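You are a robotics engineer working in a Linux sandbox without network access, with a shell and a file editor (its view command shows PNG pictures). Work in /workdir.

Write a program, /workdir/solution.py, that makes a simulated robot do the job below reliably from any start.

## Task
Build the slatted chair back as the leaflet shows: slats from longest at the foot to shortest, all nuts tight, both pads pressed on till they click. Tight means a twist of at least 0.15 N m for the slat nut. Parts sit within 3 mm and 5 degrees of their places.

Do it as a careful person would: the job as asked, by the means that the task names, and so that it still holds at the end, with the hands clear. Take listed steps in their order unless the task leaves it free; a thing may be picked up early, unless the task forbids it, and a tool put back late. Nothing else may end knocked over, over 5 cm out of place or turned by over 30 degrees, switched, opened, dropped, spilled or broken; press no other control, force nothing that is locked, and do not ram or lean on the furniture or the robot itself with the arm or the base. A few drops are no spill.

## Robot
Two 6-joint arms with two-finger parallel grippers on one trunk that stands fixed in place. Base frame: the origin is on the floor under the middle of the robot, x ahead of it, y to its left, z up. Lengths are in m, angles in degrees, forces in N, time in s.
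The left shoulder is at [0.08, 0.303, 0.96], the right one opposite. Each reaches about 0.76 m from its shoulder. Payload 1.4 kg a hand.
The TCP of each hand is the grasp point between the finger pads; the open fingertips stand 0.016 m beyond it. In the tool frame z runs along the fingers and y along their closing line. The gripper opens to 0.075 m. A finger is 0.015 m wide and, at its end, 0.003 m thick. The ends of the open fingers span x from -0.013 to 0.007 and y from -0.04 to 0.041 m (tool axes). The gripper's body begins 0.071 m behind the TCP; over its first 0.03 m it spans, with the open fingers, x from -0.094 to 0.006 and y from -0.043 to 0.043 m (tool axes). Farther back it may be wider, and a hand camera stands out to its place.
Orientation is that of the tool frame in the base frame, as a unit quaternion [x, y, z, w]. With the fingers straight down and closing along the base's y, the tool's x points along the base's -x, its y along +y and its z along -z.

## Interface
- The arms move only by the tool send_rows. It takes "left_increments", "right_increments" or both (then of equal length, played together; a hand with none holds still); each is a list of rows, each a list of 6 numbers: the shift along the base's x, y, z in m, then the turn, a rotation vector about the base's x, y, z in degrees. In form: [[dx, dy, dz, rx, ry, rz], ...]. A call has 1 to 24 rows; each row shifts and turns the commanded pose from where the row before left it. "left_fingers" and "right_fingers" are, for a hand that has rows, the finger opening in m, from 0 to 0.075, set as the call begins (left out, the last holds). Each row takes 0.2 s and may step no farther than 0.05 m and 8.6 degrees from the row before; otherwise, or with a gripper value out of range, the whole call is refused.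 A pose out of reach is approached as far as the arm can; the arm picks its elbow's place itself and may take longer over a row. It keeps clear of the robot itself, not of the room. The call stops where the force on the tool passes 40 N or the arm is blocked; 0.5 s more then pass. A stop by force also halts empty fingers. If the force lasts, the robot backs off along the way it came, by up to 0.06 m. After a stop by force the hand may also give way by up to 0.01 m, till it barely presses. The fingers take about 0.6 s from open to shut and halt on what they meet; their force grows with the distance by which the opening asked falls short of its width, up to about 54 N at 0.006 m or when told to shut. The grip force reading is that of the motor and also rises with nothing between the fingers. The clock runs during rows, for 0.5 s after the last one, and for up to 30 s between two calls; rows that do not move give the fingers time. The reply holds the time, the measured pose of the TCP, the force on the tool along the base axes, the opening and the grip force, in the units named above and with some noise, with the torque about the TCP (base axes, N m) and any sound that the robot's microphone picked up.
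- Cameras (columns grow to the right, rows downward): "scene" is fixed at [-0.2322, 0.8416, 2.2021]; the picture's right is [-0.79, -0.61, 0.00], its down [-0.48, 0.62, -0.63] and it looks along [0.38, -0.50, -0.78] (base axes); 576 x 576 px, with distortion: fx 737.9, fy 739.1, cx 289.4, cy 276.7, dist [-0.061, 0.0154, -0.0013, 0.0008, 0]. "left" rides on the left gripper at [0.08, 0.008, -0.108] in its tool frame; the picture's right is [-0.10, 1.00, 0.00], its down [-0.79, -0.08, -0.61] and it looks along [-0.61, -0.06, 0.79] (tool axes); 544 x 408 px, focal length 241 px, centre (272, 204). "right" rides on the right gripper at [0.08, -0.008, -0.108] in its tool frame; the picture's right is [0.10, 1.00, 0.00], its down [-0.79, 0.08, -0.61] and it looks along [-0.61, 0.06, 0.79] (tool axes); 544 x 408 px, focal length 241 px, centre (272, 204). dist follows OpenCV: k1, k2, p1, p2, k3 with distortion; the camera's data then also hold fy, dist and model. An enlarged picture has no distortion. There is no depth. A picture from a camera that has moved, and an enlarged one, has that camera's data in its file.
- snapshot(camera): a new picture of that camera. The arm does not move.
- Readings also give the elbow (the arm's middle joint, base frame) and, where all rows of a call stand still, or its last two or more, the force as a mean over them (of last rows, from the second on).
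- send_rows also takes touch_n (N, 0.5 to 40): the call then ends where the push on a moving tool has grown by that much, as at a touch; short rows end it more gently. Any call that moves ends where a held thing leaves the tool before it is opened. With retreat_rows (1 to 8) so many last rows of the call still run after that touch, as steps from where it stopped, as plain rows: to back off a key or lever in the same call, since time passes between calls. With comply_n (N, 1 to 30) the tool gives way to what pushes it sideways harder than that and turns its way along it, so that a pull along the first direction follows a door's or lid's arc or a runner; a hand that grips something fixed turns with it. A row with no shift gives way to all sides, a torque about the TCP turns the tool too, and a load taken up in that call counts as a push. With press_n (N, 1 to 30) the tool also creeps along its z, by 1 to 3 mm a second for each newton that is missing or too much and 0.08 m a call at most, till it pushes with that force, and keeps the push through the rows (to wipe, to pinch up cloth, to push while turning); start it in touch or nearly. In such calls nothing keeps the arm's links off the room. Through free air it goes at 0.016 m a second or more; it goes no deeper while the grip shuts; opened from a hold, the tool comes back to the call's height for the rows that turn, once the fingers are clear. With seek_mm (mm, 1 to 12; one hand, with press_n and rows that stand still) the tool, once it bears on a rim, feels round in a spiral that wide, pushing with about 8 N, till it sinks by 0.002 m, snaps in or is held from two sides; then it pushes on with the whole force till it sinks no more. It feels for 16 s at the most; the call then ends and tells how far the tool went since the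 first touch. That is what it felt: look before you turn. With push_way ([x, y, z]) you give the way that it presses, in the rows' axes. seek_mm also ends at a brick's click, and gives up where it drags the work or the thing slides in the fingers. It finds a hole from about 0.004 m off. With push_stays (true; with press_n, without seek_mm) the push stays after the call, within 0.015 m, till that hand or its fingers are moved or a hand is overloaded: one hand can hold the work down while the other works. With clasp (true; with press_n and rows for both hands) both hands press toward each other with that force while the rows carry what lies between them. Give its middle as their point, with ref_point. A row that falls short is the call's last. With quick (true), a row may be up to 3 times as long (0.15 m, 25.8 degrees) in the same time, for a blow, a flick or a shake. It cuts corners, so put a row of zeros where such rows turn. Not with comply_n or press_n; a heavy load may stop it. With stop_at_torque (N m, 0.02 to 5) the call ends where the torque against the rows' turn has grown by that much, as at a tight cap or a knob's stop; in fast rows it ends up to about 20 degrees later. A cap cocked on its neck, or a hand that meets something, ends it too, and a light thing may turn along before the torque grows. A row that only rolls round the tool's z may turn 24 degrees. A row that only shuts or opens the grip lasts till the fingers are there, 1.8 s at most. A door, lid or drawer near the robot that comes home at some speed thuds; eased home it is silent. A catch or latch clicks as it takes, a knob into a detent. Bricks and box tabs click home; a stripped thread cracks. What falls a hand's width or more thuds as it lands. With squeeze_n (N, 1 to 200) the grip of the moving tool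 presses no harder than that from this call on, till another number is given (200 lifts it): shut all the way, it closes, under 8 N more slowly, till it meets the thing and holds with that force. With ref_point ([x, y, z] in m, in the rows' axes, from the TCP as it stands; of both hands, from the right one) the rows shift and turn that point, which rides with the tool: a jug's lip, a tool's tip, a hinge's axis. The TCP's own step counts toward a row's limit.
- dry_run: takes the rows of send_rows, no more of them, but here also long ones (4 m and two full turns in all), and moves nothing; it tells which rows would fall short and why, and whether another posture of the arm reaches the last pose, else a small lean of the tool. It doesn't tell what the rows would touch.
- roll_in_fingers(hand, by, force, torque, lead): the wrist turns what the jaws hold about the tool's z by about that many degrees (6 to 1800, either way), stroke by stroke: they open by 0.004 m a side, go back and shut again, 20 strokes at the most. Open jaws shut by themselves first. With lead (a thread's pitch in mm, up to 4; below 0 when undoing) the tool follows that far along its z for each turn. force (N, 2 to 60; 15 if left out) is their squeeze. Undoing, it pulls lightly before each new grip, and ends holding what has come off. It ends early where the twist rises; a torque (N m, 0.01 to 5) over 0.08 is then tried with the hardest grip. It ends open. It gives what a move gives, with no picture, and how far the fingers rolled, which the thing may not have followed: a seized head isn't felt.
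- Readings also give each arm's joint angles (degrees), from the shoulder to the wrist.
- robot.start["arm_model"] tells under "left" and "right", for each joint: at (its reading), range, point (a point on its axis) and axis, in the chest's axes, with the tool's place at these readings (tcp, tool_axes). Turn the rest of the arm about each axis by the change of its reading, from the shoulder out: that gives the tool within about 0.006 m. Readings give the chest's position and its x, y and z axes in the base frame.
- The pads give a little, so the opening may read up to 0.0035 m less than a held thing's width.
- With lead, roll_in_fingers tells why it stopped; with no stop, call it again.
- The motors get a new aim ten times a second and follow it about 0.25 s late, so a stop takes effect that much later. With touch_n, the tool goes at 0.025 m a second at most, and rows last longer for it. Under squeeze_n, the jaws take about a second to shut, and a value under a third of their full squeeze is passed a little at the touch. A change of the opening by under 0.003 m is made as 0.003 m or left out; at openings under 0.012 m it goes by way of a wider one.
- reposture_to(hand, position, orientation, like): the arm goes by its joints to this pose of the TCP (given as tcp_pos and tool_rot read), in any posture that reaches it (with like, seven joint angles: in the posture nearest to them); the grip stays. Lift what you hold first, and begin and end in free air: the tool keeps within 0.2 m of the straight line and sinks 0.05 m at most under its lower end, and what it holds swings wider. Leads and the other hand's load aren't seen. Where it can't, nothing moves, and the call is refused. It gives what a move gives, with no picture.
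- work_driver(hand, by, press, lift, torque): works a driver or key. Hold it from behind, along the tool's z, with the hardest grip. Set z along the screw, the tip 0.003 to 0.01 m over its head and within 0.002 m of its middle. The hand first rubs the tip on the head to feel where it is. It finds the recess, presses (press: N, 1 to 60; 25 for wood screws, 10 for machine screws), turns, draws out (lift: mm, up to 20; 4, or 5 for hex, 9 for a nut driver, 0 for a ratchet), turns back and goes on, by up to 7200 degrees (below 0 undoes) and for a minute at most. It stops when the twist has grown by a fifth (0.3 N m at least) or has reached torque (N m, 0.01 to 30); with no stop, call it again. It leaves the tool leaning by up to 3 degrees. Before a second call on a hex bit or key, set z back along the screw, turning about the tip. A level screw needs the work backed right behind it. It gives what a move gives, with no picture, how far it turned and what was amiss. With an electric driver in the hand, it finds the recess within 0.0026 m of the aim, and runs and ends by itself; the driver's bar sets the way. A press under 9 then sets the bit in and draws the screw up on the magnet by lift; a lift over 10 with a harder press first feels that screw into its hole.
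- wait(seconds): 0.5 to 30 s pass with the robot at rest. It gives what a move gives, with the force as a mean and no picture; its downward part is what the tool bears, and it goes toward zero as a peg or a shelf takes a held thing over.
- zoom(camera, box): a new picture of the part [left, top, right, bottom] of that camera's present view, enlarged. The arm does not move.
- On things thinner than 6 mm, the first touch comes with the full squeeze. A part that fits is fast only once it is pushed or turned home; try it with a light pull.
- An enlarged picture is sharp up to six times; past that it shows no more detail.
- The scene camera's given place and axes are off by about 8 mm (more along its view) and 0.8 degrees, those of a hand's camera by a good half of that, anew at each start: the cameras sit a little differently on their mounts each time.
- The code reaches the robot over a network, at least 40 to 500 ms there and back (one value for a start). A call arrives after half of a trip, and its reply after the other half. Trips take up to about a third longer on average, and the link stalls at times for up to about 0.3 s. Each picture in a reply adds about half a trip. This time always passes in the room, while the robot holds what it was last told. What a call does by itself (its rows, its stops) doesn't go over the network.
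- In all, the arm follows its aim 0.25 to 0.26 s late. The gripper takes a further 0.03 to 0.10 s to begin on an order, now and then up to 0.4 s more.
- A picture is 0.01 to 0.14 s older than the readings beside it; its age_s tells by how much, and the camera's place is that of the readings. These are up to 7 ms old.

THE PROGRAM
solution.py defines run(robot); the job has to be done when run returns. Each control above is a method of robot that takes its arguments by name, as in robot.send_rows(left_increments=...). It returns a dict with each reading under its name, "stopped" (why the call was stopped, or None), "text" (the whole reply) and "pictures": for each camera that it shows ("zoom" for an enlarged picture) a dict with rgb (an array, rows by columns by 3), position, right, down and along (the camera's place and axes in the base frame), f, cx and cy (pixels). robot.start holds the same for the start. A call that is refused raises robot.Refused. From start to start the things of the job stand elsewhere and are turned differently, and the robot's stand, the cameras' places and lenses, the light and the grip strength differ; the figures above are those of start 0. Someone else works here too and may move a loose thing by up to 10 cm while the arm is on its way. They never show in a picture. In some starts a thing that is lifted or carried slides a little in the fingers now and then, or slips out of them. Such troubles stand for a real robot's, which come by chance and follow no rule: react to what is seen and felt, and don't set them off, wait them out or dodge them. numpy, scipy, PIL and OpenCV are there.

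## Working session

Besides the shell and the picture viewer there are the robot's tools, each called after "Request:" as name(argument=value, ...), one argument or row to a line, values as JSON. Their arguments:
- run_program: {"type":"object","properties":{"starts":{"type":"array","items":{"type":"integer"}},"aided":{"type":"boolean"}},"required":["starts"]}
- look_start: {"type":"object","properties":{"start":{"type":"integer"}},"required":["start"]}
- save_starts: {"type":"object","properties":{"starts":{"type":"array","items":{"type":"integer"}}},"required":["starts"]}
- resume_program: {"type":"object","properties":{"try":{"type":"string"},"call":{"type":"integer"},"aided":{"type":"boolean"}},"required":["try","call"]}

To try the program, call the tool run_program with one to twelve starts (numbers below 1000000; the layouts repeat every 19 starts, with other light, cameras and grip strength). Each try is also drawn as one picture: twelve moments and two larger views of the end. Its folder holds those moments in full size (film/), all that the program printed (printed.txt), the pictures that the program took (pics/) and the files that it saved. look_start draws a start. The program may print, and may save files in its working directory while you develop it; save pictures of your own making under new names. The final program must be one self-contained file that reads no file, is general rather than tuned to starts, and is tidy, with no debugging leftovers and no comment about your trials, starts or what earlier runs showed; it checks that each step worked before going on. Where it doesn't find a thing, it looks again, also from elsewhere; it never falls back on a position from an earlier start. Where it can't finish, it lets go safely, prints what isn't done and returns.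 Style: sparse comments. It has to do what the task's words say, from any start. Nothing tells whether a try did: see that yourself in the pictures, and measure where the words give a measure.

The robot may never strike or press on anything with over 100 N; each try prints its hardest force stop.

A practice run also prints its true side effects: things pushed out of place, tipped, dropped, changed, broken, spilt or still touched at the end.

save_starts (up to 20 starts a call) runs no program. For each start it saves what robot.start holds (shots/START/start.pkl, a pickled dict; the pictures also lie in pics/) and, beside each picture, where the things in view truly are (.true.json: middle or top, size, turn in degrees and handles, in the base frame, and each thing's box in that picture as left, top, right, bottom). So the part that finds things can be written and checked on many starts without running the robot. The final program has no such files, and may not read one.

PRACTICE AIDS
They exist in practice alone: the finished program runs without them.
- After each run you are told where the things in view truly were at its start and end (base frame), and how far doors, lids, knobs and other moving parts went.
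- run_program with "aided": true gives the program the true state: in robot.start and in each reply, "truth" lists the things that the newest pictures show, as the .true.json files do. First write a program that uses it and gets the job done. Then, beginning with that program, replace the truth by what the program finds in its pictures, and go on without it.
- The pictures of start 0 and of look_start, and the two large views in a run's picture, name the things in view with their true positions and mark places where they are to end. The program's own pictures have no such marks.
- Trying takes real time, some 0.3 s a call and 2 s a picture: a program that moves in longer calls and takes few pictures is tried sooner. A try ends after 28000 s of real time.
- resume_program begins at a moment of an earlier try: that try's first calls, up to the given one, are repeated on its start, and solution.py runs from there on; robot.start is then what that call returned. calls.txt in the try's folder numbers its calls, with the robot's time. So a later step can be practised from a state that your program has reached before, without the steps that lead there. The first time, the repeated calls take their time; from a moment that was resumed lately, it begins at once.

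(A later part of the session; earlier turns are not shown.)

Request:
resume_program(
  try="022_start12",
  call=441,
  aided=true,
)

```text
start 12: the program ran to its end; ended at 906 s after 94 calls; force stops 0; side effects: back slat0 is still touched; picture: runs/024_start12/film.png
truly, at the start (base frame, m): backrest spine middle [0.395, -0.072, 0.764], turned -90.0 degrees; rubber buffer middle [0.312, -0.371, 0.746], turned 12.0 degrees; extra long slat middle [0.395, 0.163, 0.778], turned -90.0 degrees; rubber buffer middle [0.346, -0.312, 0.746], turned 100.0 degrees; long slat middle [0.395, 0.373, 0.774], turned -90.0 degrees; rubber buffer middle [0.352, -0.433, 0.752], turned 17.0 degrees; medium slat middle [0.395, 0.303, 0.772], turned -90.0 degrees; rubber buffer middle [0.395, -0.503, 0.755], turned -90.0 degrees; short slat middle [0.395, 0.233, 0.769], turned -90.0 degrees; slat nut middle [0.458, -0.311, 0.762], turned -90.0 degrees; slat nut middle [0.458, -0.375, 0.762], turned -90.0 degrees; slat nut middle [0.458, -0.439, 0.762], turned -90.0 degrees; slat nut middle [0.458, -0.503, 0.762], turned -90.0 degrees; lumbar pad middle [0.532, -0.347, 0.763], turned 0.0 degrees; lumbar pad middle [0.532, -0.467, 0.763], turned 0.0 degrees; slat board middle [0.395, 0.268, 0.753], turned -90.0 degrees
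truly, at the end (base frame, m): backrest spine middle [0.382, -0.061, 0.764], turned -66.0 degrees; rubber buffer middle [0.411, -0.127, 0.762], turned 114.0 degrees; extra long slat middle [0.346, 0.019, 0.785], turned -63.0 degrees; rubber buffer middle [0.345, 0.02, 0.762], turned 112.0 degrees; long slat middle [0.378, -0.053, 0.781], turned -65.0 degrees; medium slat middle [0.411, -0.127, 0.779], turned -65.0 degrees; rubber buffer middle [0.378, -0.054, 0.762], turned -66.0 degrees; short slat middle [0.444, -0.199, 0.776], turned -65.0 degrees; slat nut middle [0.458, -0.311, 0.762], turned -90.0 degrees; slat nut middle [0.458, -0.375, 0.762], turned -90.0 degrees; slat nut middle [0.458, -0.439, 0.762], turned -90.0 degrees; slat nut middle [0.346, 0.02, 0.783], turned 49.0 degrees; lumbar pad middle [0.532, -0.347, 0.763], turned 0.0 degrees; lumbar pad middle [0.532, -0.467, 0.763], turned 0.0 degrees; slat board middle [0.395, 0.268, 0.753], turned -90.0 degrees; buffer board middle [0.47, -0.407, 0.751], turned -90.0 degrees
FAILED Trouble('the spine is not where it was')
```

```bash
cd /workdir; grep -v "^  \+File\|^    \+[a-z~^]" runs/024_start12/trace.txt | cut -c1-200 | sed 's/  */ /g'
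```

```text
 1 668.1 pushed: miss [ 0.69 0.69 0.1 0.05 -0.04 0.01] force [-0.08 0.36 2.77]
 7 683.0 spine change [ 2.34 1.12 -2.95 0.89 -0.1 0.48] score 0.70 n 248
 12 694.5 fwd 0 w 24.7 miss [-2.12 -1.17 1.18 0.9 ] lag5 -1.6 F [ 0.4 -2.1 0.6] T 0.04 [] [(0.764, -91.0), (0.789, -180.0)]
 15 702.4 back miss [-2.76 -1.64 -2.35 0.03 0.45 -1.32]
 18 711.3 fwd 1 w 24.7 miss [-1.26 -0.76 -2.98 0.84] lag5 -1.5 F [-0.8 -1.3 -0.2] T 0.0 [] [(0.764, -91.0), (0.788, 2.0)]
 21 719.2 back miss [-2.73 -2.52 -3.29 0.03 0.44 -1.32]
 24 727.7 fwd 2 w 24.7 miss [-0.93 -0.25 -3.79 0.43] lag5 -0.9 F [ 0.7 -2.3 0. ] T 0.05 [] [(0.764, -91.0), (0.788, -176.0)]
 27 735.7 back miss [-3.4 -1.4 -2.56 0.1 0.5 -1.21]
 30 744.5 fwd 3 w 24.7 miss [-1.34 -0.52 -3.24 0.2 ] lag5 -0.8 F [ 1.4 -1.6 0.4] T 0.05 [] [(0.764, -91.0), (0.787, 6.0)]
 33 752.4 back miss [-3.15 -2.57 -1.28 -0.13 0.47 -1.22]
 34 752.4 spine change [-1.1 -1.34 2.85 -0.81 0.2 -0.37] score 0.66 n 257
 37 761.9 fwd 4 w 24.7 miss [-0.1 0.93 -3.97 0.82] lag5 -1.3 F [ 0.5 -2.5 -0.2] T 0.06 [] [(0.764, -91.0), (0.787, -170.0)]
 40 770.2 back miss [-3.12 -1.46 -3.96 0.08 0.47 -1.21]
 43 778.6 fwd 5 w 24.400000000000002 miss [ 0.04 1.27 -4.33 0.97] lag5 -1.4 F [ 0.5 -0.8 0.2] T 0.06 [] [(0.764, -91.0), (0.786, 14.0)]
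 46 786.9 back miss [-3. -0.75 -2.94 -0.02 0.55 -1.33]
 49 795.2 fwd 6 w 23.900000000000002 miss [-0.5 0.75 -3.14 0.99] lag5 -1.5 F [-0.8 -0.8 0.9] T 0.03 [] [(0.764, -91.0), (0.786, -157.0)]
 52 803.3 back miss [-3.12 -2.61 -1.66 0.17 0.62 -1.31]
 55 812.2 fwd 7 w 23.099999999999998 miss [-0.15 1.46 -2.5 0.66] lag5 -1.3 F [ 1.3 -1.6 -0.5] T 0.05 [] [(0.764, -91.0), (0.785, 24.0)]
 58 820.3 back miss [-3.79 -2.66 -3.07 -0.12 0.74 -1.09]
 59 820.3 spine change [ 0.21 0.06 -0.29 0.23 0.1 -0.04] score 0.71 n 237
 62 829.0 fwd 8 w 23.4 miss [ 0.58 2.51 -3.61 0.96] lag5 -1.5 F [0.4 0.4 0.1] T 0.03 [] [(0.764, -91.0), (0.785, -155.0)]
 65 837.0 back miss [-3.26 -3.31 -2.29 -0.16 0.78 -1.25]
 68 846.3 fwd 9 w 23.099999999999998 miss [ 1.04 2.27 -2.79 0.58] lag5 -1.1 F [ 1.4 -2.2 -0.3] T 0.01 [] [(0.764, -91.0), (0.784, 25.0)]
 71 854.4 back miss [-4.44 -2.97 -2.1 -0.26 0.68 -1.44]
 74 863.4 fwd 10 w 23.4 miss [ 0.98 2.14 -2.52 0.43] lag5 -0.9 F [ 2. -1.9 -0.4] T 0.04 [] [(0.764, -91.0), (0.784, -155.0)]
 77 871.2 back miss [-4.4 -3.88 -2.19 -0.16 0.85 -1.44]
 79 874.8 fwd 11 w 23.099999999999998 miss [-5.25 -1.27 -2.95 0.13] lag5 -1.0 F [-3. -0.8 -0.7] T 0.05 [] [(0.764, -91.0), (0.784, -170.0)]
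 80 876.9 fwd 11 w 23.099999999999998 miss [-5.52 -0.33 -3. 0.4 ] lag5 -1.2 F [-2.7 -1.2 0.5] T 0.04 [] [(0.764, -91.0), (0.784, 175.0)]
 81 879.4 fwd 11 w 23.099999999999998 miss [-6.72 0.59 -2.86 0.51] lag5 -1.4 F [-3.3 0.3 -0.5] T 0.07 [] [(0.764, -91.0), (0.784, 160.0)]
 82 881.4 fwd 11 w 23.099999999999998 miss [-5.62 2.07 -2.82 0.28] lag5 -1.0 F [-4.7 3.3 0.4] T 0.04 [] [(0.764, -91.0), (0.784, 144.0)]
 83 883.4 fwd 11 w 23.099999999999998 miss [-5.25 2.93 -1.77 0.46] lag5 -1.2 F [-3.6 2.1 -0.9] T 0.01 [] [(0.764, -91.0), (0.784, 129.0)]
 84 885.4 fwd 11 w 23.099999999999998 miss [-5.32 3.33 -3.08 0.52] lag5 -1.3 F [-4.6 3.1 -0.2] T 0.05 [] [(0.764, -91.0), (0.784, 114.0)]
 85 887.4 fwd 11 w 23.099999999999998 miss [-4.06 3.8 -2.08 0.84] lag5 -1.5 F [ 0.5 -0.6 1. ] T 0.08 [] [(0.764, -91.0), (0.784, 100.0)]
 86 889.5 fwd 11 w 23.099999999999998 miss [-2.92 4.38 -1.87 0.75] lag5 -1.4 F [ 1. -1. 0.7] T 0.07 [] [(0.764, -91.0), (0.784, 85.0)]
 87 891.5 fwd 11 w 23.099999999999998 miss [-1.45 4.68 -2.25 0.56] lag5 -1.0 F [ 1.2 -2.8 0.4] T 0.07 [] [(0.764, -91.0), (0.783, 69.0)]
 88 893.3 fwd 11 w 23.099999999999998 miss [-0.27 4.4 -2.37 0.57] lag5 -1.0 F [ 1.6 -1.9 0.2] T 0.06 [] [(0.764, -91.0), (0.783, 54.0)]
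 89 895.3 fwd 11 w 23.099999999999998 miss [ 1.16 3.76 -2.56 1.06] lag5 -1.4 F [ 2.1 -2.7 -0.5] T 0.11 [] [(0.764, -91.0), (0.783, 40.0)]
 90 897.5 fwd 11 w 23.099999999999998 miss [ 2.2 2.96 -2.61 1.28] lag5 -1.7 F [ 2.4 -2.7 0.1] T 0.2 [] [(0.764, -91.0), (0.783, 25.0)]
 93 905.6 back miss [ 0.92 -0.66 -5.77 0.54 -0.95 -4.27]
 94 905.6 TROUBLE in see_spine : the spine is not where it was
 94 905.6 Traceback (most recent call last):
<run_path>.Trouble: the spine is not where it was
```

```bash
cd /workdir; ls; wc -l src/*.py dev/*.py; cat src/a_math.py src/b_shapes.py
```

```text
dev
pics
runs
shots
solution.py
src
start0
tmp
    84 src/a_math.py
   202 src/b_shapes.py
   208 src/c_vision.py
   254 src/d_arm.py
   154 src/e_parts.py
   160 src/f_job.py
   249 src/g_job.py
     9 dev/build.py
    18 dev/cal12.py
    91 dev/drv.py
    41 dev/e1.py
    13 dev/e10.py
     7 dev/e11.py
    15 dev/e12.py
    16 dev/e13.py
    31 dev/e14.py
    25 dev/e2.py
    42 dev/e3.py
    56 dev/e4.py
    51 dev/e5.py
     5 dev/e6.py
     6 dev/e7.py
    11 dev/e8.py
    24 dev/e9.py
     4 dev/ed.py
    36 dev/errfit.py
    33 dev/errfit2.py
    34 dev/errfit3.py
    21 dev/fake.py
    43 dev/fitfinger.py
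    41 dev/fitparts.py
    49 dev/fitparts2.py
    28 dev/fitspine.py
    49 dev/kin.py
    74 dev/lib.py
    57 dev/lib0.py
    15 dev/rec.py
    29 dev/rp.py
    90 dev/sfm.py
    12 dev/util.py
   207 dev/vis.py
  2594 total
import itertools
from dataclasses import dataclass

import cv2
import numpy as np
from scipy.spatial import ConvexHull
from scipy.spatial.transform import Rotation

MM = 1e-3
DEG = np.pi / 180
UP = np.array([0., 0., 1.])


def rot(v):
    return cv2.Rodrigues(np.array(v, float))[0]


def rotvec(R):
    return Rotation.from_matrix(R).as_rotvec()


def unit(v):
    return v / (np.linalg.norm(v, axis=-1, keepdims=True) + 1e-12)


def pose(R=np.eye(3), p=(0, 0, 0)):
    T = np.eye(4)
    T[:3, :3], T[:3, 3] = R, p
    return T


def shift(x=0, y=0, z=0):
    return pose(p=np.array([x, y, z]) * MM)


def turn(x=0, y=0, z=0):
    return pose(rot(np.array([x, y, z]) * DEG))


def inv(T):
    return pose(T[:3, :3].T, -T[:3, :3].T @ T[:3, 3])


def move(T, P):
    return P @ T[:3, :3].T + T[:3, 3]


def nudge(T, x):
    """T shifted by x[:3] and turned about its own origin by x[3:], both in the parent's axes."""
    return pose(rot(x[3:6]) @ T[:3, :3], T[:3, 3] + x[:3])


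def gap(A, B):
    """The nudge that takes B to A."""
    return np.r_[A[:3, 3] - B[:3, 3], rotvec(A[:3, :3] @ B[:3, :3].T)]


def norm(v):
    return float(np.linalg.norm(v))


def heading(T):
    return np.arctan2(T[1, 0] - T[0, 1], T[0, 0] + T[1, 1]) / DEG


def slope(T):
    return np.arccos(np.clip(T[2, 2], -1, 1)) / DEG


def level(T):
    return pose(p=T[:3, 3]) @ turn(z=heading(T))


def down(yaw=0, tilt=0, lean=0):
    """Fingers down; tilt swings their tips forward, lean along the closing line."""
    return turn(z=yaw) @ turn(x=lean) @ turn(y=180 - tilt)


def spread(R, mm, deg):
    """Covariance of a pose from its deviations along the axes R."""
    B = np.kron(np.eye(2), R[:3, :3])
    return B @ np.diag(np.r_[np.ones(3) * mm * MM, np.ones(3) * deg * DEG] ** 2) @ B.T


def ring(w, h, r, z, at=(0, 0), n=5):
    """A rounded rectangle, anticlockwise."""
    a = (np.arange(4)[:, None] + np.linspace(0, 1, n)).ravel() * np.pi / 2
    corners = np.repeat([[1, 1], [-1, 1], [-1, -1], [1, -1]], n, 0) * [w / 2 - r, h / 2 - r]
    return np.c_[corners + r * np.c_[np.cos(a), np.sin(a)] + at, np.full(4 * n, z)]


def circle(r, z, at=(0, 0), n=20, lobes=0):
    a = np.arange(n) * 2 * np.pi / n
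    r = r - lobes * np.cos(8 * a)
    return np.c_[r * np.cos(a) + at[0], r * np.sin(a) + at[1], np.full(n, z)]


class Shape:
    """The edges of a thing and the convex solids that hide them; built in mm, kept in m."""
    NONE, OUTLINE, CREASE, CORNER = range(4)

    def __init__(self, step):
        self.step, self.rows, self.solids, self.holes = step, [], [], []

    def edge(self, a, b, n1, n2, kind, through=-1, step=None):
        n = max(1, int(norm(b - a) / (step or self.step) + .3))
        for t in (np.arange(n) + .5) / n:
            self.rows.append(np.r_[(a + t * (b - a)) * MM, unit(b - a), n1, n2, kind, through])

    def loft(self, rings, kinds, sides=True, step=None, solid=True):
        R = np.array(rings, float)
        E = np.roll(R, -1, 1) - R
        N = unit(np.cross(E[:-1] + E[1:], R[1:] - R[:-1]))
        for i, kind in enumerate(kinds):
            for j in range(R.shape[1] if kind else 0):
                below = N[i - 1, j] if i else UP if kind == self.CORNER else -UP
                self.edge(R[i, j], R[i, j] + E[i, j], N[i, j] if i < len(N) else UP, below, kind, step=step)
        for i, j in np.ndindex(N.shape[:2] if sides else 0):
            if norm(R[i + 1, j] - R[i, j]) > 3:
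                self.edge(R[i, j], R[i + 1, j], N[i, j], N[i, j - 1], self.OUTLINE)
        if solid:
            self.solid(R.reshape(-1, 3))

    def solid(self, points):
        self.solids.append(np.unique(ConvexHull(points * MM).equations.round(6), axis=0))

    def hole(self, top, bottom=None):
        N = unit(np.cross(UP, np.roll(top, -1, 0) - top))
        for j in range(len(top)):
            self.edge(top[j - 1], top[j], UP, N[j - 1], self.CREASE, -2)
            if bottom is not None:
                self.edge(bottom[j - 1], bottom[j], N[j - 1], -UP, self.OUTLINE, len(self.holes))
        if bottom is not None:
            self.holes.append((top * MM, N, bottom[0, 2] * MM))

    def finish(self, inside=(), outside=()):
        """inside and outside are groups of points that have, and have not, the thing's colour."""
        A = np.array(self.rows)
        self.P, self.D, self.N1, self.N2 = A[:, :3], A[:, 3:6], A[:, 6:9], A[:, 9:12]
        self.kind, self.through = A[:, 12], A[:, 13]
        self.probes = [(np.array(group) * MM, wanted) for groups, wanted in ((inside, 1), (outside, 0)) for group in groups]
        return self

    def hides(self, eye, P, grow=-.3):
        hidden = np.zeros(len(P), bool)
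        for planes in self.solids:
            rate = (eye - P) @ planes[:, :3].T
            t = (grow * MM - P @ planes[:, :3].T - planes[:, 3]) / np.where(np.abs(rate) < 1e-9, 1e-9, rate)
            hidden |= np.where(rate < -1e-9, t, 0).max(1).clip(0) < np.where(rate >= -1e-9, t, 1).min(1).clip(None, 1)
        for hole in self.holes:
            hidden &= ~(self.through_hole(hole, eye, P, grow / 2) & self.through_hole(hole, eye, P, grow / 2, True))
        return hidden

    @staticmethod
    def through_hole(hole, eye, P, margin, lower=False):
        """Whether the rays from P to the eye pass the hole's upper or lower mouth."""
        top, N, bottom = hole
        rise = np.maximum((bottom if lower else top[0, 2]) - P[:, 2:], 0)
        mouth = P + (eye - P) * rise / (eye - P)[:, 2:]
        return ((mouth[:, None] - top) * N).sum(2).min(1) > margin * MM

    def touches(self, P, grow):
        return any(((P @ planes[:, :3].T + planes[:, 3]).max(1) < grow * MM).any() for planes in self.solids)

    def visible(self, eye):
        ray = unit(eye - self.P)
        a, b = (ray * self.N1).sum(1), (ray * self.N2).sum(1)
        seen = np.where(self.kind == self.CORNER, np.minimum(a, b) > .05,
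                        (a * b < 0) | ((self.kind == self.CREASE) & (np.minimum(a, b) > 0)))
        plain = np.where(seen & (self.through == -1))[0]
        seen[plain] = ~self.hides(eye, self.P[plain])
        for k, hole in enumerate(self.holes):
            i = np.where(seen & (self.through == k))[0]
            seen[i] = self.through_hole(hole, eye, self.P[i], .5)
        return seen


POSTS = -88.5 + 80 * np.arange(4)
BAR_TOP, POST_TOP, STUD_TOP, FOOT_TOP = 16, 35.2, 49.3, 10
BUFFER_HEIGHT, SLAT_HEIGHT, KEY_FOOT, KEY_TOP, KEY_AT = 12, 6.6, 18.3, 28, 75


def spine_shape():
    s = Shape(2)
    s.loft([ring(309.8, 56.3, 20, z, (26.6, 0), 7) for z in (0, BAR_TOP)], [s.NONE, s.CREASE], False, 4)
    s.loft([ring(56, 100.3, 10, z, (-153.5, 0)) for z in (0, FOOT_TOP)], [s.NONE, s.CREASE], False, 4)
    for y in (-33, 0, 33):
        s.hole(circle(4.35, FOOT_TOP, (-158.5, y), 10))
    for x in POSTS:
        s.loft([ring(19.8, 13.8, 2, BAR_TOP, (x, 0), 3), ring(19.8, 13.8, 2, POST_TOP - 1, (x, 0), 3),
                ring(17.8, 11.8, 1, POST_TOP, (x, 0), 3)], [s.CORNER, s.CREASE, s.CREASE])
        s.loft([circle(r, z, (x, 0), 12) for r, z in ((2.73, POST_TOP), (2.73, STUD_TOP - 1), (1.83, STUD_TOP))],
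               [s.NONE, s.OUTLINE, s.CREASE])
    inside = [(x, 20, BAR_TOP) for x in POSTS + [40, 40, 40, 22]] + [(x, 41, FOOT_TOP) for x in (-172, -136)] + [(174, 6, BAR_TOP)]
    outside = [(x, 42, 8) for x in POSTS + 40] + [(194, 8, 8), (-194, 30, 5), (-153, 63, 5), (-113, 44, 5)]
    return s.finish(*([np.vstack([points, np.array(points) * [1, -1, 1]])] for points in (inside, outside)))


def buffer_shape():
    s = Shape(1.5)
    s.loft([ring(36 - 2 * inset, 32 - 2 * inset, 5 - inset, z) for inset, z in ((.5, 0), (0, .5), (0, 11.5), (.5, 12))],
           [s.OUTLINE, s.OUTLINE, s.CREASE, s.CREASE])
    s.hole(ring(21.4, 15.4, 1, 11.5, n=2), ring(21.4, 15.4, 1, .5, n=2))
    return s.finish([ring(29, 24, 6, 12, n=3)], [ring(54, 50, 16, 6, n=3)])


def nut_shape():
    s = Shape(1.5)
    s.loft([circle(r, z, n=48, lobes=.63) for r, z in ((12.58, 4.85), (12.58, 13.45), (12.03, 14))],
           [s.OUTLINE, s.CREASE, s.CREASE], False, solid=False)
    s.solid(np.vstack([circle(12, z) for z in (4.85, 13.4)]))
    s.hole(circle(3.93, 14, n=14))
    s.hole(circle(3.44, 13.4, n=14))
    return s.finish([circle(8, 14, n=12)], [circle(22, 9, n=12)])


def pad_shape():
    s = Shape(2.5)
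    rings = [ring(70, 47.9, 15.2, 0), ring(74, 52.5, 17.3, 13.6)]
    for a in np.radians([0, 25, 50, 70, 90]):
        inset = 9.8 * (1 - np.cos(a))
        rings.append(ring(74 - 2 * inset, 52.5 - 2 * inset, 17.3 - .8 * inset, 18.5 + 10.5 * np.sin(a)))
    s.loft(rings, [s.OUTLINE, s.CREASE] + [s.OUTLINE] * 5)
    return s.finish([np.vstack([ring(58, 38, 14, 26, n=3), circle(5, 29, n=6)])], [ring(100, 78, 30, 14, n=3)])


def bow(x):
    """How far a slat has risen at x from its middle."""
    return 15.3 * (np.maximum(np.abs(x) - 31, 0) / 100) ** 2


def slat_shape(length, keys):
    s, end = Shape(4), length / 2 - 12.8
    quarter = np.array([(x, 20) for x in np.linspace(0, end, 9)[:-1]]
                       + [(end + 12.8 * np.sin(a), 7.2 + 12.8 * np.cos(a)) for a in np.linspace(0, np.pi / 2, 5)])
    half = np.vstack([quarter, quarter[:0:-1] * [1, -1]])
    rim = np.vstack([half, -half])[::-1]
    rim = np.c_[rim, bow(rim[:, 0])]
    for a, b in zip(rim, np.roll(rim, -1, 0)):
        x = (a[0] + b[0]) / 2
        out, top = unit(np.cross(b - a, UP)), unit(np.array([bow(x - .5) - bow(x + .5), 0, 1]))
        s.edge(a + SLAT_HEIGHT * UP, b + SLAT_HEIGHT * UP, top, out, s.CREASE, -2)
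        s.edge(a, b, out, -top, s.OUTLINE, -2)
    for low, high in itertools.pairwise(np.array([-1, -.55, -.2, .2, .55, 1]) * length / 2):
        s.solid(np.array([(x, y, bow(x) + z) for x in (low, high) for y in (-20, 20) for z in (0, SLAT_HEIGHT)]))
    s.step = 1.5
    s.hole(ring(15, 20.9, 1, SLAT_HEIGHT, n=2), ring(15, 20.9, 1, 0, n=2))
    for x in keys:
        s.loft([ring(39.2, 31.7, 2, z, (x, 0), 2) for z in (5, KEY_FOOT)], [s.NONE, s.CREASE], False)
        s.loft([ring(23.8, 10, 1.5, KEY_FOOT, (x, 0), 2), ring(23.8, 10, 1.5, KEY_TOP - 1.5, (x, 0), 2),
                ring(20.8, 7, 1, KEY_TOP, (x, 0), 2)], [s.CORNER, s.CREASE, s.CREASE])

    def across(x, z):
        return [(x, y, bow(x) + z) for y in (-6, 0, 6)]
    body = [(x, y, bow(x) + SLAT_HEIGHT) for x in (-110, -45, -20, 20, 45, 110) for y in (-14, 14) if abs(x) < end]
    return s.finish([body] + [across(way * (length / 2 - 6), SLAT_HEIGHT) for way in (-1, 1)],
                    [circle(3, SLAT_HEIGHT, n=4)] + [across(way * (length / 2 + 7), 3) for way in (-1, 1)])


def finger_pieces(width):
    """The convex pieces of both fingers in the tool frame, each as two rings."""
    sections = ((-71, -60, 11, 3, 31), (-45, -50, 11, 3, 17.9), (-14.4, -29.2, 8.1, 0, 6.9), (16, -6, 6.1, 0, 2.74))
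    pieces = []
    for side in (-1, 1):
        rings = [np.array([(x, side * (width / 2 + y), z) for x, y in ((x0, y0), (x1, y0), (x1, y1), (x0, y1))])[::side]
                 for z, x0, x1, y0, y1 in sections]
        pieces += itertools.pairwise(rings)
    return pieces


def hand_points(width):
    """Points on the fingers, the body and the camera's case, in the tool frame."""
    rings = [a + t * (b - a) for a, b in finger_pieces(width) for t in np.linspace(0, 1, 9)]
    rings += [(r + np.roll(r, 1, 0)) / 2 for r in rings]
    hull = [(x, y, -71) for x in range(-94, 7, 10) for y in range(-44, 45, 11)]
    case = [(x, y, -92) for x in range(60, 101, 10) for y in range(-30, 31, 10)]
    return np.vstack(rings + [hull, case]) * MM


def fingers_shape(width):
    s = Shape(1.5)
    for k, rings in enumerate(finger_pieces(width)):
        s.loft(rings, [s.NONE, s.OUTLINE if k % 3 == 2 else s.NONE])
    return s.finish()
```

```bash
cd /workdir; cat src/c_vision.py
```

```text
def ramp(x, a, b):
    return np.clip((x - a) / (b - a), 0, 1)


class View:
    """One picture, with the camera's true pose as far as it is known."""

    def __init__(self, picture, arm):
        self.rgb = np.asarray(picture['rgb']).astype(np.float32)
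        self.f, self.centre = picture['f'], np.array([picture['cx'], picture['cy']]) - .5
        self.size = np.array(self.rgb.shape[1::-1])
        self.smooth = cv2.GaussianBlur(np.sqrt(self.rgb + 4), (0, 0), .8)
        self.T, self.q, self.play = arm.camera(), arm.q, arm.play
        self.cover(arm.eye, arm.width, arm.eye_doubt)

    def cover(self, eye, width, margin):
        """Mask the gripper's body and, unless margin is None, its fingers."""
        self.mask = np.zeros(self.rgb.shape[:2], np.uint8)
        for rings in finger_pieces(width) if margin is not None else []:
            outline = cv2.convexHull(self.project(move(inv(eye), np.vstack(rings) * MM)).round().astype(np.int32))
            cv2.fillConvexPoly(self.mask, outline, 1)
            cv2.polylines(self.mask, [outline], True, 1, int(2 * margin * self.f / 130 + 3))
        self.mask[max(0, int(self.centre[1] + .33 * self.f)):] = 1

    def sort_colours(self, wood):
        """Rate each pixel against the table's colour; returns that colour as this picture shows it."""
        logs = np.log(cv2.GaussianBlur(self.rgb, (0, 0), .7) + 4)
        tint = np.dstack([logs[..., 2] - logs[..., 0], logs[..., 1] - logs[..., 0], logs[..., 1]])
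        bright = tint[(self.mask == 0) & (tint[..., 2] > np.percentile(tint[..., 2], 50))]
        for width in (.2, .1):
            like = bright[(np.abs(bright[:, :2] - wood[:2]) < width).all(1)]
            if len(like) > 3000:
                wood = np.median(like, 0)
        cool, green, light = np.moveaxis(tint - wood, 2, 0)
        teal = ramp(green, .14, .22) * ramp(green - cool / 3, .05, .11) * ramp(cool - green, .45, .3) * ramp(cool - green, -.15, -.03)
        self.colour = {
            'teal': teal,
            'grey': ramp(cool, .1, .22) * ramp(green - .5 * cool, .2, .1) * ramp(cool, .75, .6) * ramp(light, -1, -.7) * (1 - teal),
            'black': ramp(light, -.6, -1.1) * ramp(cool, -.3, -.1) * ramp(green, .5, .35),
            'board': ramp(cool, -.18, -.3),
            'table': ramp(np.abs(cool), .25, .15) * ramp(green, .2, .1) * ramp(light, -1.8, -1.4)}
        return wood

    def project(self, P):
        return self.f * P[..., :2] / np.maximum(P[..., 2:], 1e-3) + self.centre

    def free(self, uv, margin=3):
        inside = ((uv >= margin) & (uv < self.size - 1 - margin)).all(-1)
        ij = np.clip(uv, 0, self.size - 1).round().astype(int)
        return inside & (self.mask[ij[..., 1], ij[..., 0]] == 0)

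    def sample(self, uv, image=None):
        uv = uv.astype(np.float32)
        return cv2.remap(self.smooth if image is None else image, uv[..., 0], uv[..., 1], cv2.INTER_LINEAR,
                         borderMode=cv2.BORDER_REPLICATE)

    def probe(self, colour, P):
        """How much the world points P have this colour, and which of them are in sight."""
        uv = self.project(move(inv(self.T), P))
        return self.sample(uv.reshape(-1, uv.shape[-2], 2), self.colour[colour]).reshape(uv.shape[:-1]), self.free(uv, 1)

    @staticmethod
    def strength(step):
        grey = step.mean(-1)
        return np.sqrt(grey ** 2 + 3 * ((step - grey[..., None]) ** 2).sum(-1))

    def steps_across(self, uv, normal, reach, keep=4):
        """The strongest steps in colour along each normal: their offsets in pixels and their strengths."""
        line = uv[:, None] + np.arange(-reach - 1, reach + 2)[:, None] * normal[:, None]
        along = normal[:, None, ::-1] * [1, -1]
        colours = sum(self.sample(line + t * along) for t in (-1.5, 0, 1.5)) / 3
        g = self.strength(colours[:, 2:] - colours[:, :-2]) * self.free(line[:, 1:-1], 1)
        before, here, after = g[:, :-2], g[:, 1:-1], g[:, 2:]
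        peak = np.where((here >= before) & (here > after) & (before > 0) & (after > 0), here, 0)
        fine = np.clip(.5 * (before - after) / np.minimum(before - 2 * here + after, -1e-6), -.5, .5)
        k = np.argsort(-peak, 1)[:, :keep]
        return k + 1 - reach + np.take_along_axis(fine, k, 1), np.take_along_axis(peak, k, 1)

    def hidden(self, P, others, grow=1):
        hidden = np.zeros(len(P), bool)
        for shape, T in others:
            hidden[~hidden] = shape.hides(move(inv(T), self.T[:3, 3]), move(inv(T), P[~hidden]), grow)
        return hidden

    def edges(self, shape, T, others=()):
        """The edge points in sight of a shape at T: their indices, pixels, normals and pixels per mm."""
        C = inv(self.T) @ T
        i = np.where(shape.visible(inv(C)[:3, 3]))[0]
        P = move(C, shape.P[i])
        uv, scale = self.project(P), self.f * MM / np.maximum(P[:, 2], .02)
        along = self.project(P + shape.D[i] @ C[:3, :3].T * MM) - uv
        ok = self.free(uv) & (P[:, 2] > .02) & (np.linalg.norm(along, axis=1) > .2 * scale)
        ok[ok] = ~self.hidden(move(T, shape.P[i[ok]]), others)
        return i[ok], uv[ok], unit(along[ok])[:, ::-1] * [1, -1], scale[ok]


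@dataclass
class Fit:
    T: np.ndarray
    information: np.ndarray
    score: float
    count: int


def fit(views, shape, T, prior, others=(), reaches=(3, 2, 1)):
    """Lay a shape's edges onto the pictures, starting from the pose T, whose covariance is prior."""
    guess, weight = T, np.linalg.inv(prior)
    for reach in reaches:
        found = []
        for view in views:
            i, uv, normal, scale = view.edges(shape, T, others)
            if len(i) > 2:
                offset, g = view.steps_across(uv, normal, int(min(60, 3 + 1.3 * reach * scale.max())))
                g = g ** 2 / (g ** 2 + .25 ** 2) * np.sqrt(g / (g.max(1, keepdims=True) + 1e-6))
                found.append((view, i, normal, (uv * normal).sum(1)[:, None] + offset, g, scale))
        if not found:
            return Fit(guess, np.zeros((6, 6)), 0, 0)
        for width in reach * np.array([.6, .5, .4, .35, .3, .25]):
            H, b, hits = np.zeros((6, 6)), np.zeros(6), []
            for view, i, normal, target, g, scale in found:
                world = move(T, shape.P[i])
                P = move(inv(view.T), world)
                miss = target - (view.project(P) * normal).sum(1)[:, None]
                w = g * np.exp(-.5 * (miss / np.hypot(width * scale, .6)[:, None]) ** 2)
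                w /= w.sum(1, keepdims=True) + .15
                G = np.c_[normal, -(normal * P[:, :2]).sum(1) / P[:, 2]] * (view.f / P[:, 2:]) @ view.T[:3, :3].T
                J = np.c_[G, np.cross(world - T[:3, 3], G)]
                trust = .25 / (np.hypot(.15 * scale, .4) ** 2 + (.3 * width * scale) ** 2)
                H += (J.T * (trust * w.sum(1))) @ J
                b += J.T @ (trust * (w * miss).sum(1))
                hits.append(w.sum(1))
            T = nudge(T, np.linalg.solve(H + weight, b - weight @ gap(T, guess)))
    hits = np.concatenate(hits)
    return Fit(T, H, float(hits.mean()), len(hits))


def slide(view, shape, poses, reach, others=()):
    """Slide each pose across the picture by up to reach mm onto the edges there; best first."""
    found = []
    for T in poses:
        i, uv, normal, scale = view.edges(shape, T, others)
        if len(i) < 12:
            continue
        some = np.linspace(0, len(i) - 1, min(len(i), 160)).astype(int)
        scale = np.median(scale)
        pitch = max(1., .6 * scale, reach * scale / 16)
        span = int(reach * scale / pitch) + 1
        shifts = np.mgrid[-span:span + 1, -span:span + 1].reshape(2, -1).T * pitch
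        uv, step = uv[some] + shifts[:, None], max(1.2, .8 * pitch) * normal[some]
        g = view.strength(view.sample(uv + step) - view.sample(uv - step)) ** 2
        score = np.where(view.free(uv, 1), g / (g + .8 ** 2), .2).mean(1)
        found.append((score.max(), pose(p=view.T[:3, :2] @ shifts[np.argmax(score)] * MM / scale) @ T))
    return [T for _, T in sorted(found, key=lambda entry: -entry[0])]


def colour_shares(view, kind, poses, others=()):
    """For each pose and each group of probes, how well the colours agree; nan where the group is out of sight."""
    poses, shares = np.array(poses), []
    for points, wanted in kind.shape.probes:
        P = points @ poses[:, :3, :3].transpose(0, 2, 1) + poses[:, None, :3, 3]
        value, seen = view.probe(kind.colour, P)
        seen &= ~view.hidden(P.reshape(-1, 3), others).reshape(seen.shape)
        share = ((1 - np.abs(value - wanted)) * seen).sum(1) / np.maximum(seen.sum(1), 1)
        shares.append(np.where(seen.sum(1) > 1, share + .15 * (1 - wanted), np.nan))
    return np.array(shares).T


def colour_match(view, kind, T, others=(), unseen=.7):
    return np.nan_to_num(colour_shares(view, kind, [T], others), nan=unseen).min()


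def centred(view, kind, T):
    """Slide a slat over its patch of colour until its hole and its ends agree."""
    ray = (T - view.T)[:3, 3]
    poses = [pose(p=ray / ray[2] * rise * MM) @ T @ turn(z=yaw) for rise in (0, 6, -6, -13, -20) for yaw in (0, -3, 3)]
    shifts = [shift(along, across) for along in range(-60, 61, 3) for across in (-8, -4, 0, 4, 8)]
    poses = np.array([U @ S for U in poses for S in shifts])
    scores = np.nan_to_num(colour_shares(view, kind, poses)).sum(1)
    best = poses[scores > scores.max() - .05]
    return best[np.argmin(np.linalg.norm(best[:, :3, 3] - np.median(best[:, :3, 3], 0), axis=1))]


def patches(view, kind, table, most):
    """Poses on the table at which a patch of the right colour and outline lies."""
    cell = 2 if kind.size[0] < 100 else 3
    grid = np.mgrid[160:760:cell, -800:800:cell] * MM
    value, seen = view.probe(kind.colour, np.dstack([*grid, np.full(grid[0].shape, table + kind.middle * MM)]))
    value, seen = value * seen, seen.astype(np.float32)
    half = int(norm(kind.size) / 2 + 14) // cell
    x, y = np.mgrid[-half:half + 1, -half:half + 1] * cell
    scores, yaws = [], np.arange(0, min(kind.period, 180), 45 if kind.size[0] < 40 else 15 if kind.size[0] < 100 else 4)
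    for yaw in yaws * DEG:
        beyond = np.maximum(np.abs(x * np.cos(yaw) + y * np.sin(yaw)) - kind.size[0] / 2,
                            np.abs(y * np.cos(yaw) - x * np.sin(yaw)) - kind.size[1] / 2)
        means = []
        for zone in (beyond < -2, (beyond > 5) & (beyond < 13)):
            kernel = zone.astype(np.float32) / zone.sum()
            means.append(cv2.filter2D(value, -1, kernel) / np.maximum(cv2.filter2D(seen, -1, kernel), .7))
        scores.append(means[0] - means[1])
    best, which, poses = np.max(scores, 0), np.argmax(scores, 0), []
    while len(poses) < most and best.max() > .25:
        i, j = np.unravel_index(np.argmax(best), best.shape)
        poses.append(pose(p=[*grid[:, i, j], table + kind.rest * MM]) @ turn(z=yaws[which[i, j]]))
        apart = move(inv(poses[-1]), np.dstack([*grid, grid[0]]))[..., :2] / MM
        best[(np.abs(apart) < .75 * np.array(kind.size)).all(2)] = 0
    return poses
```

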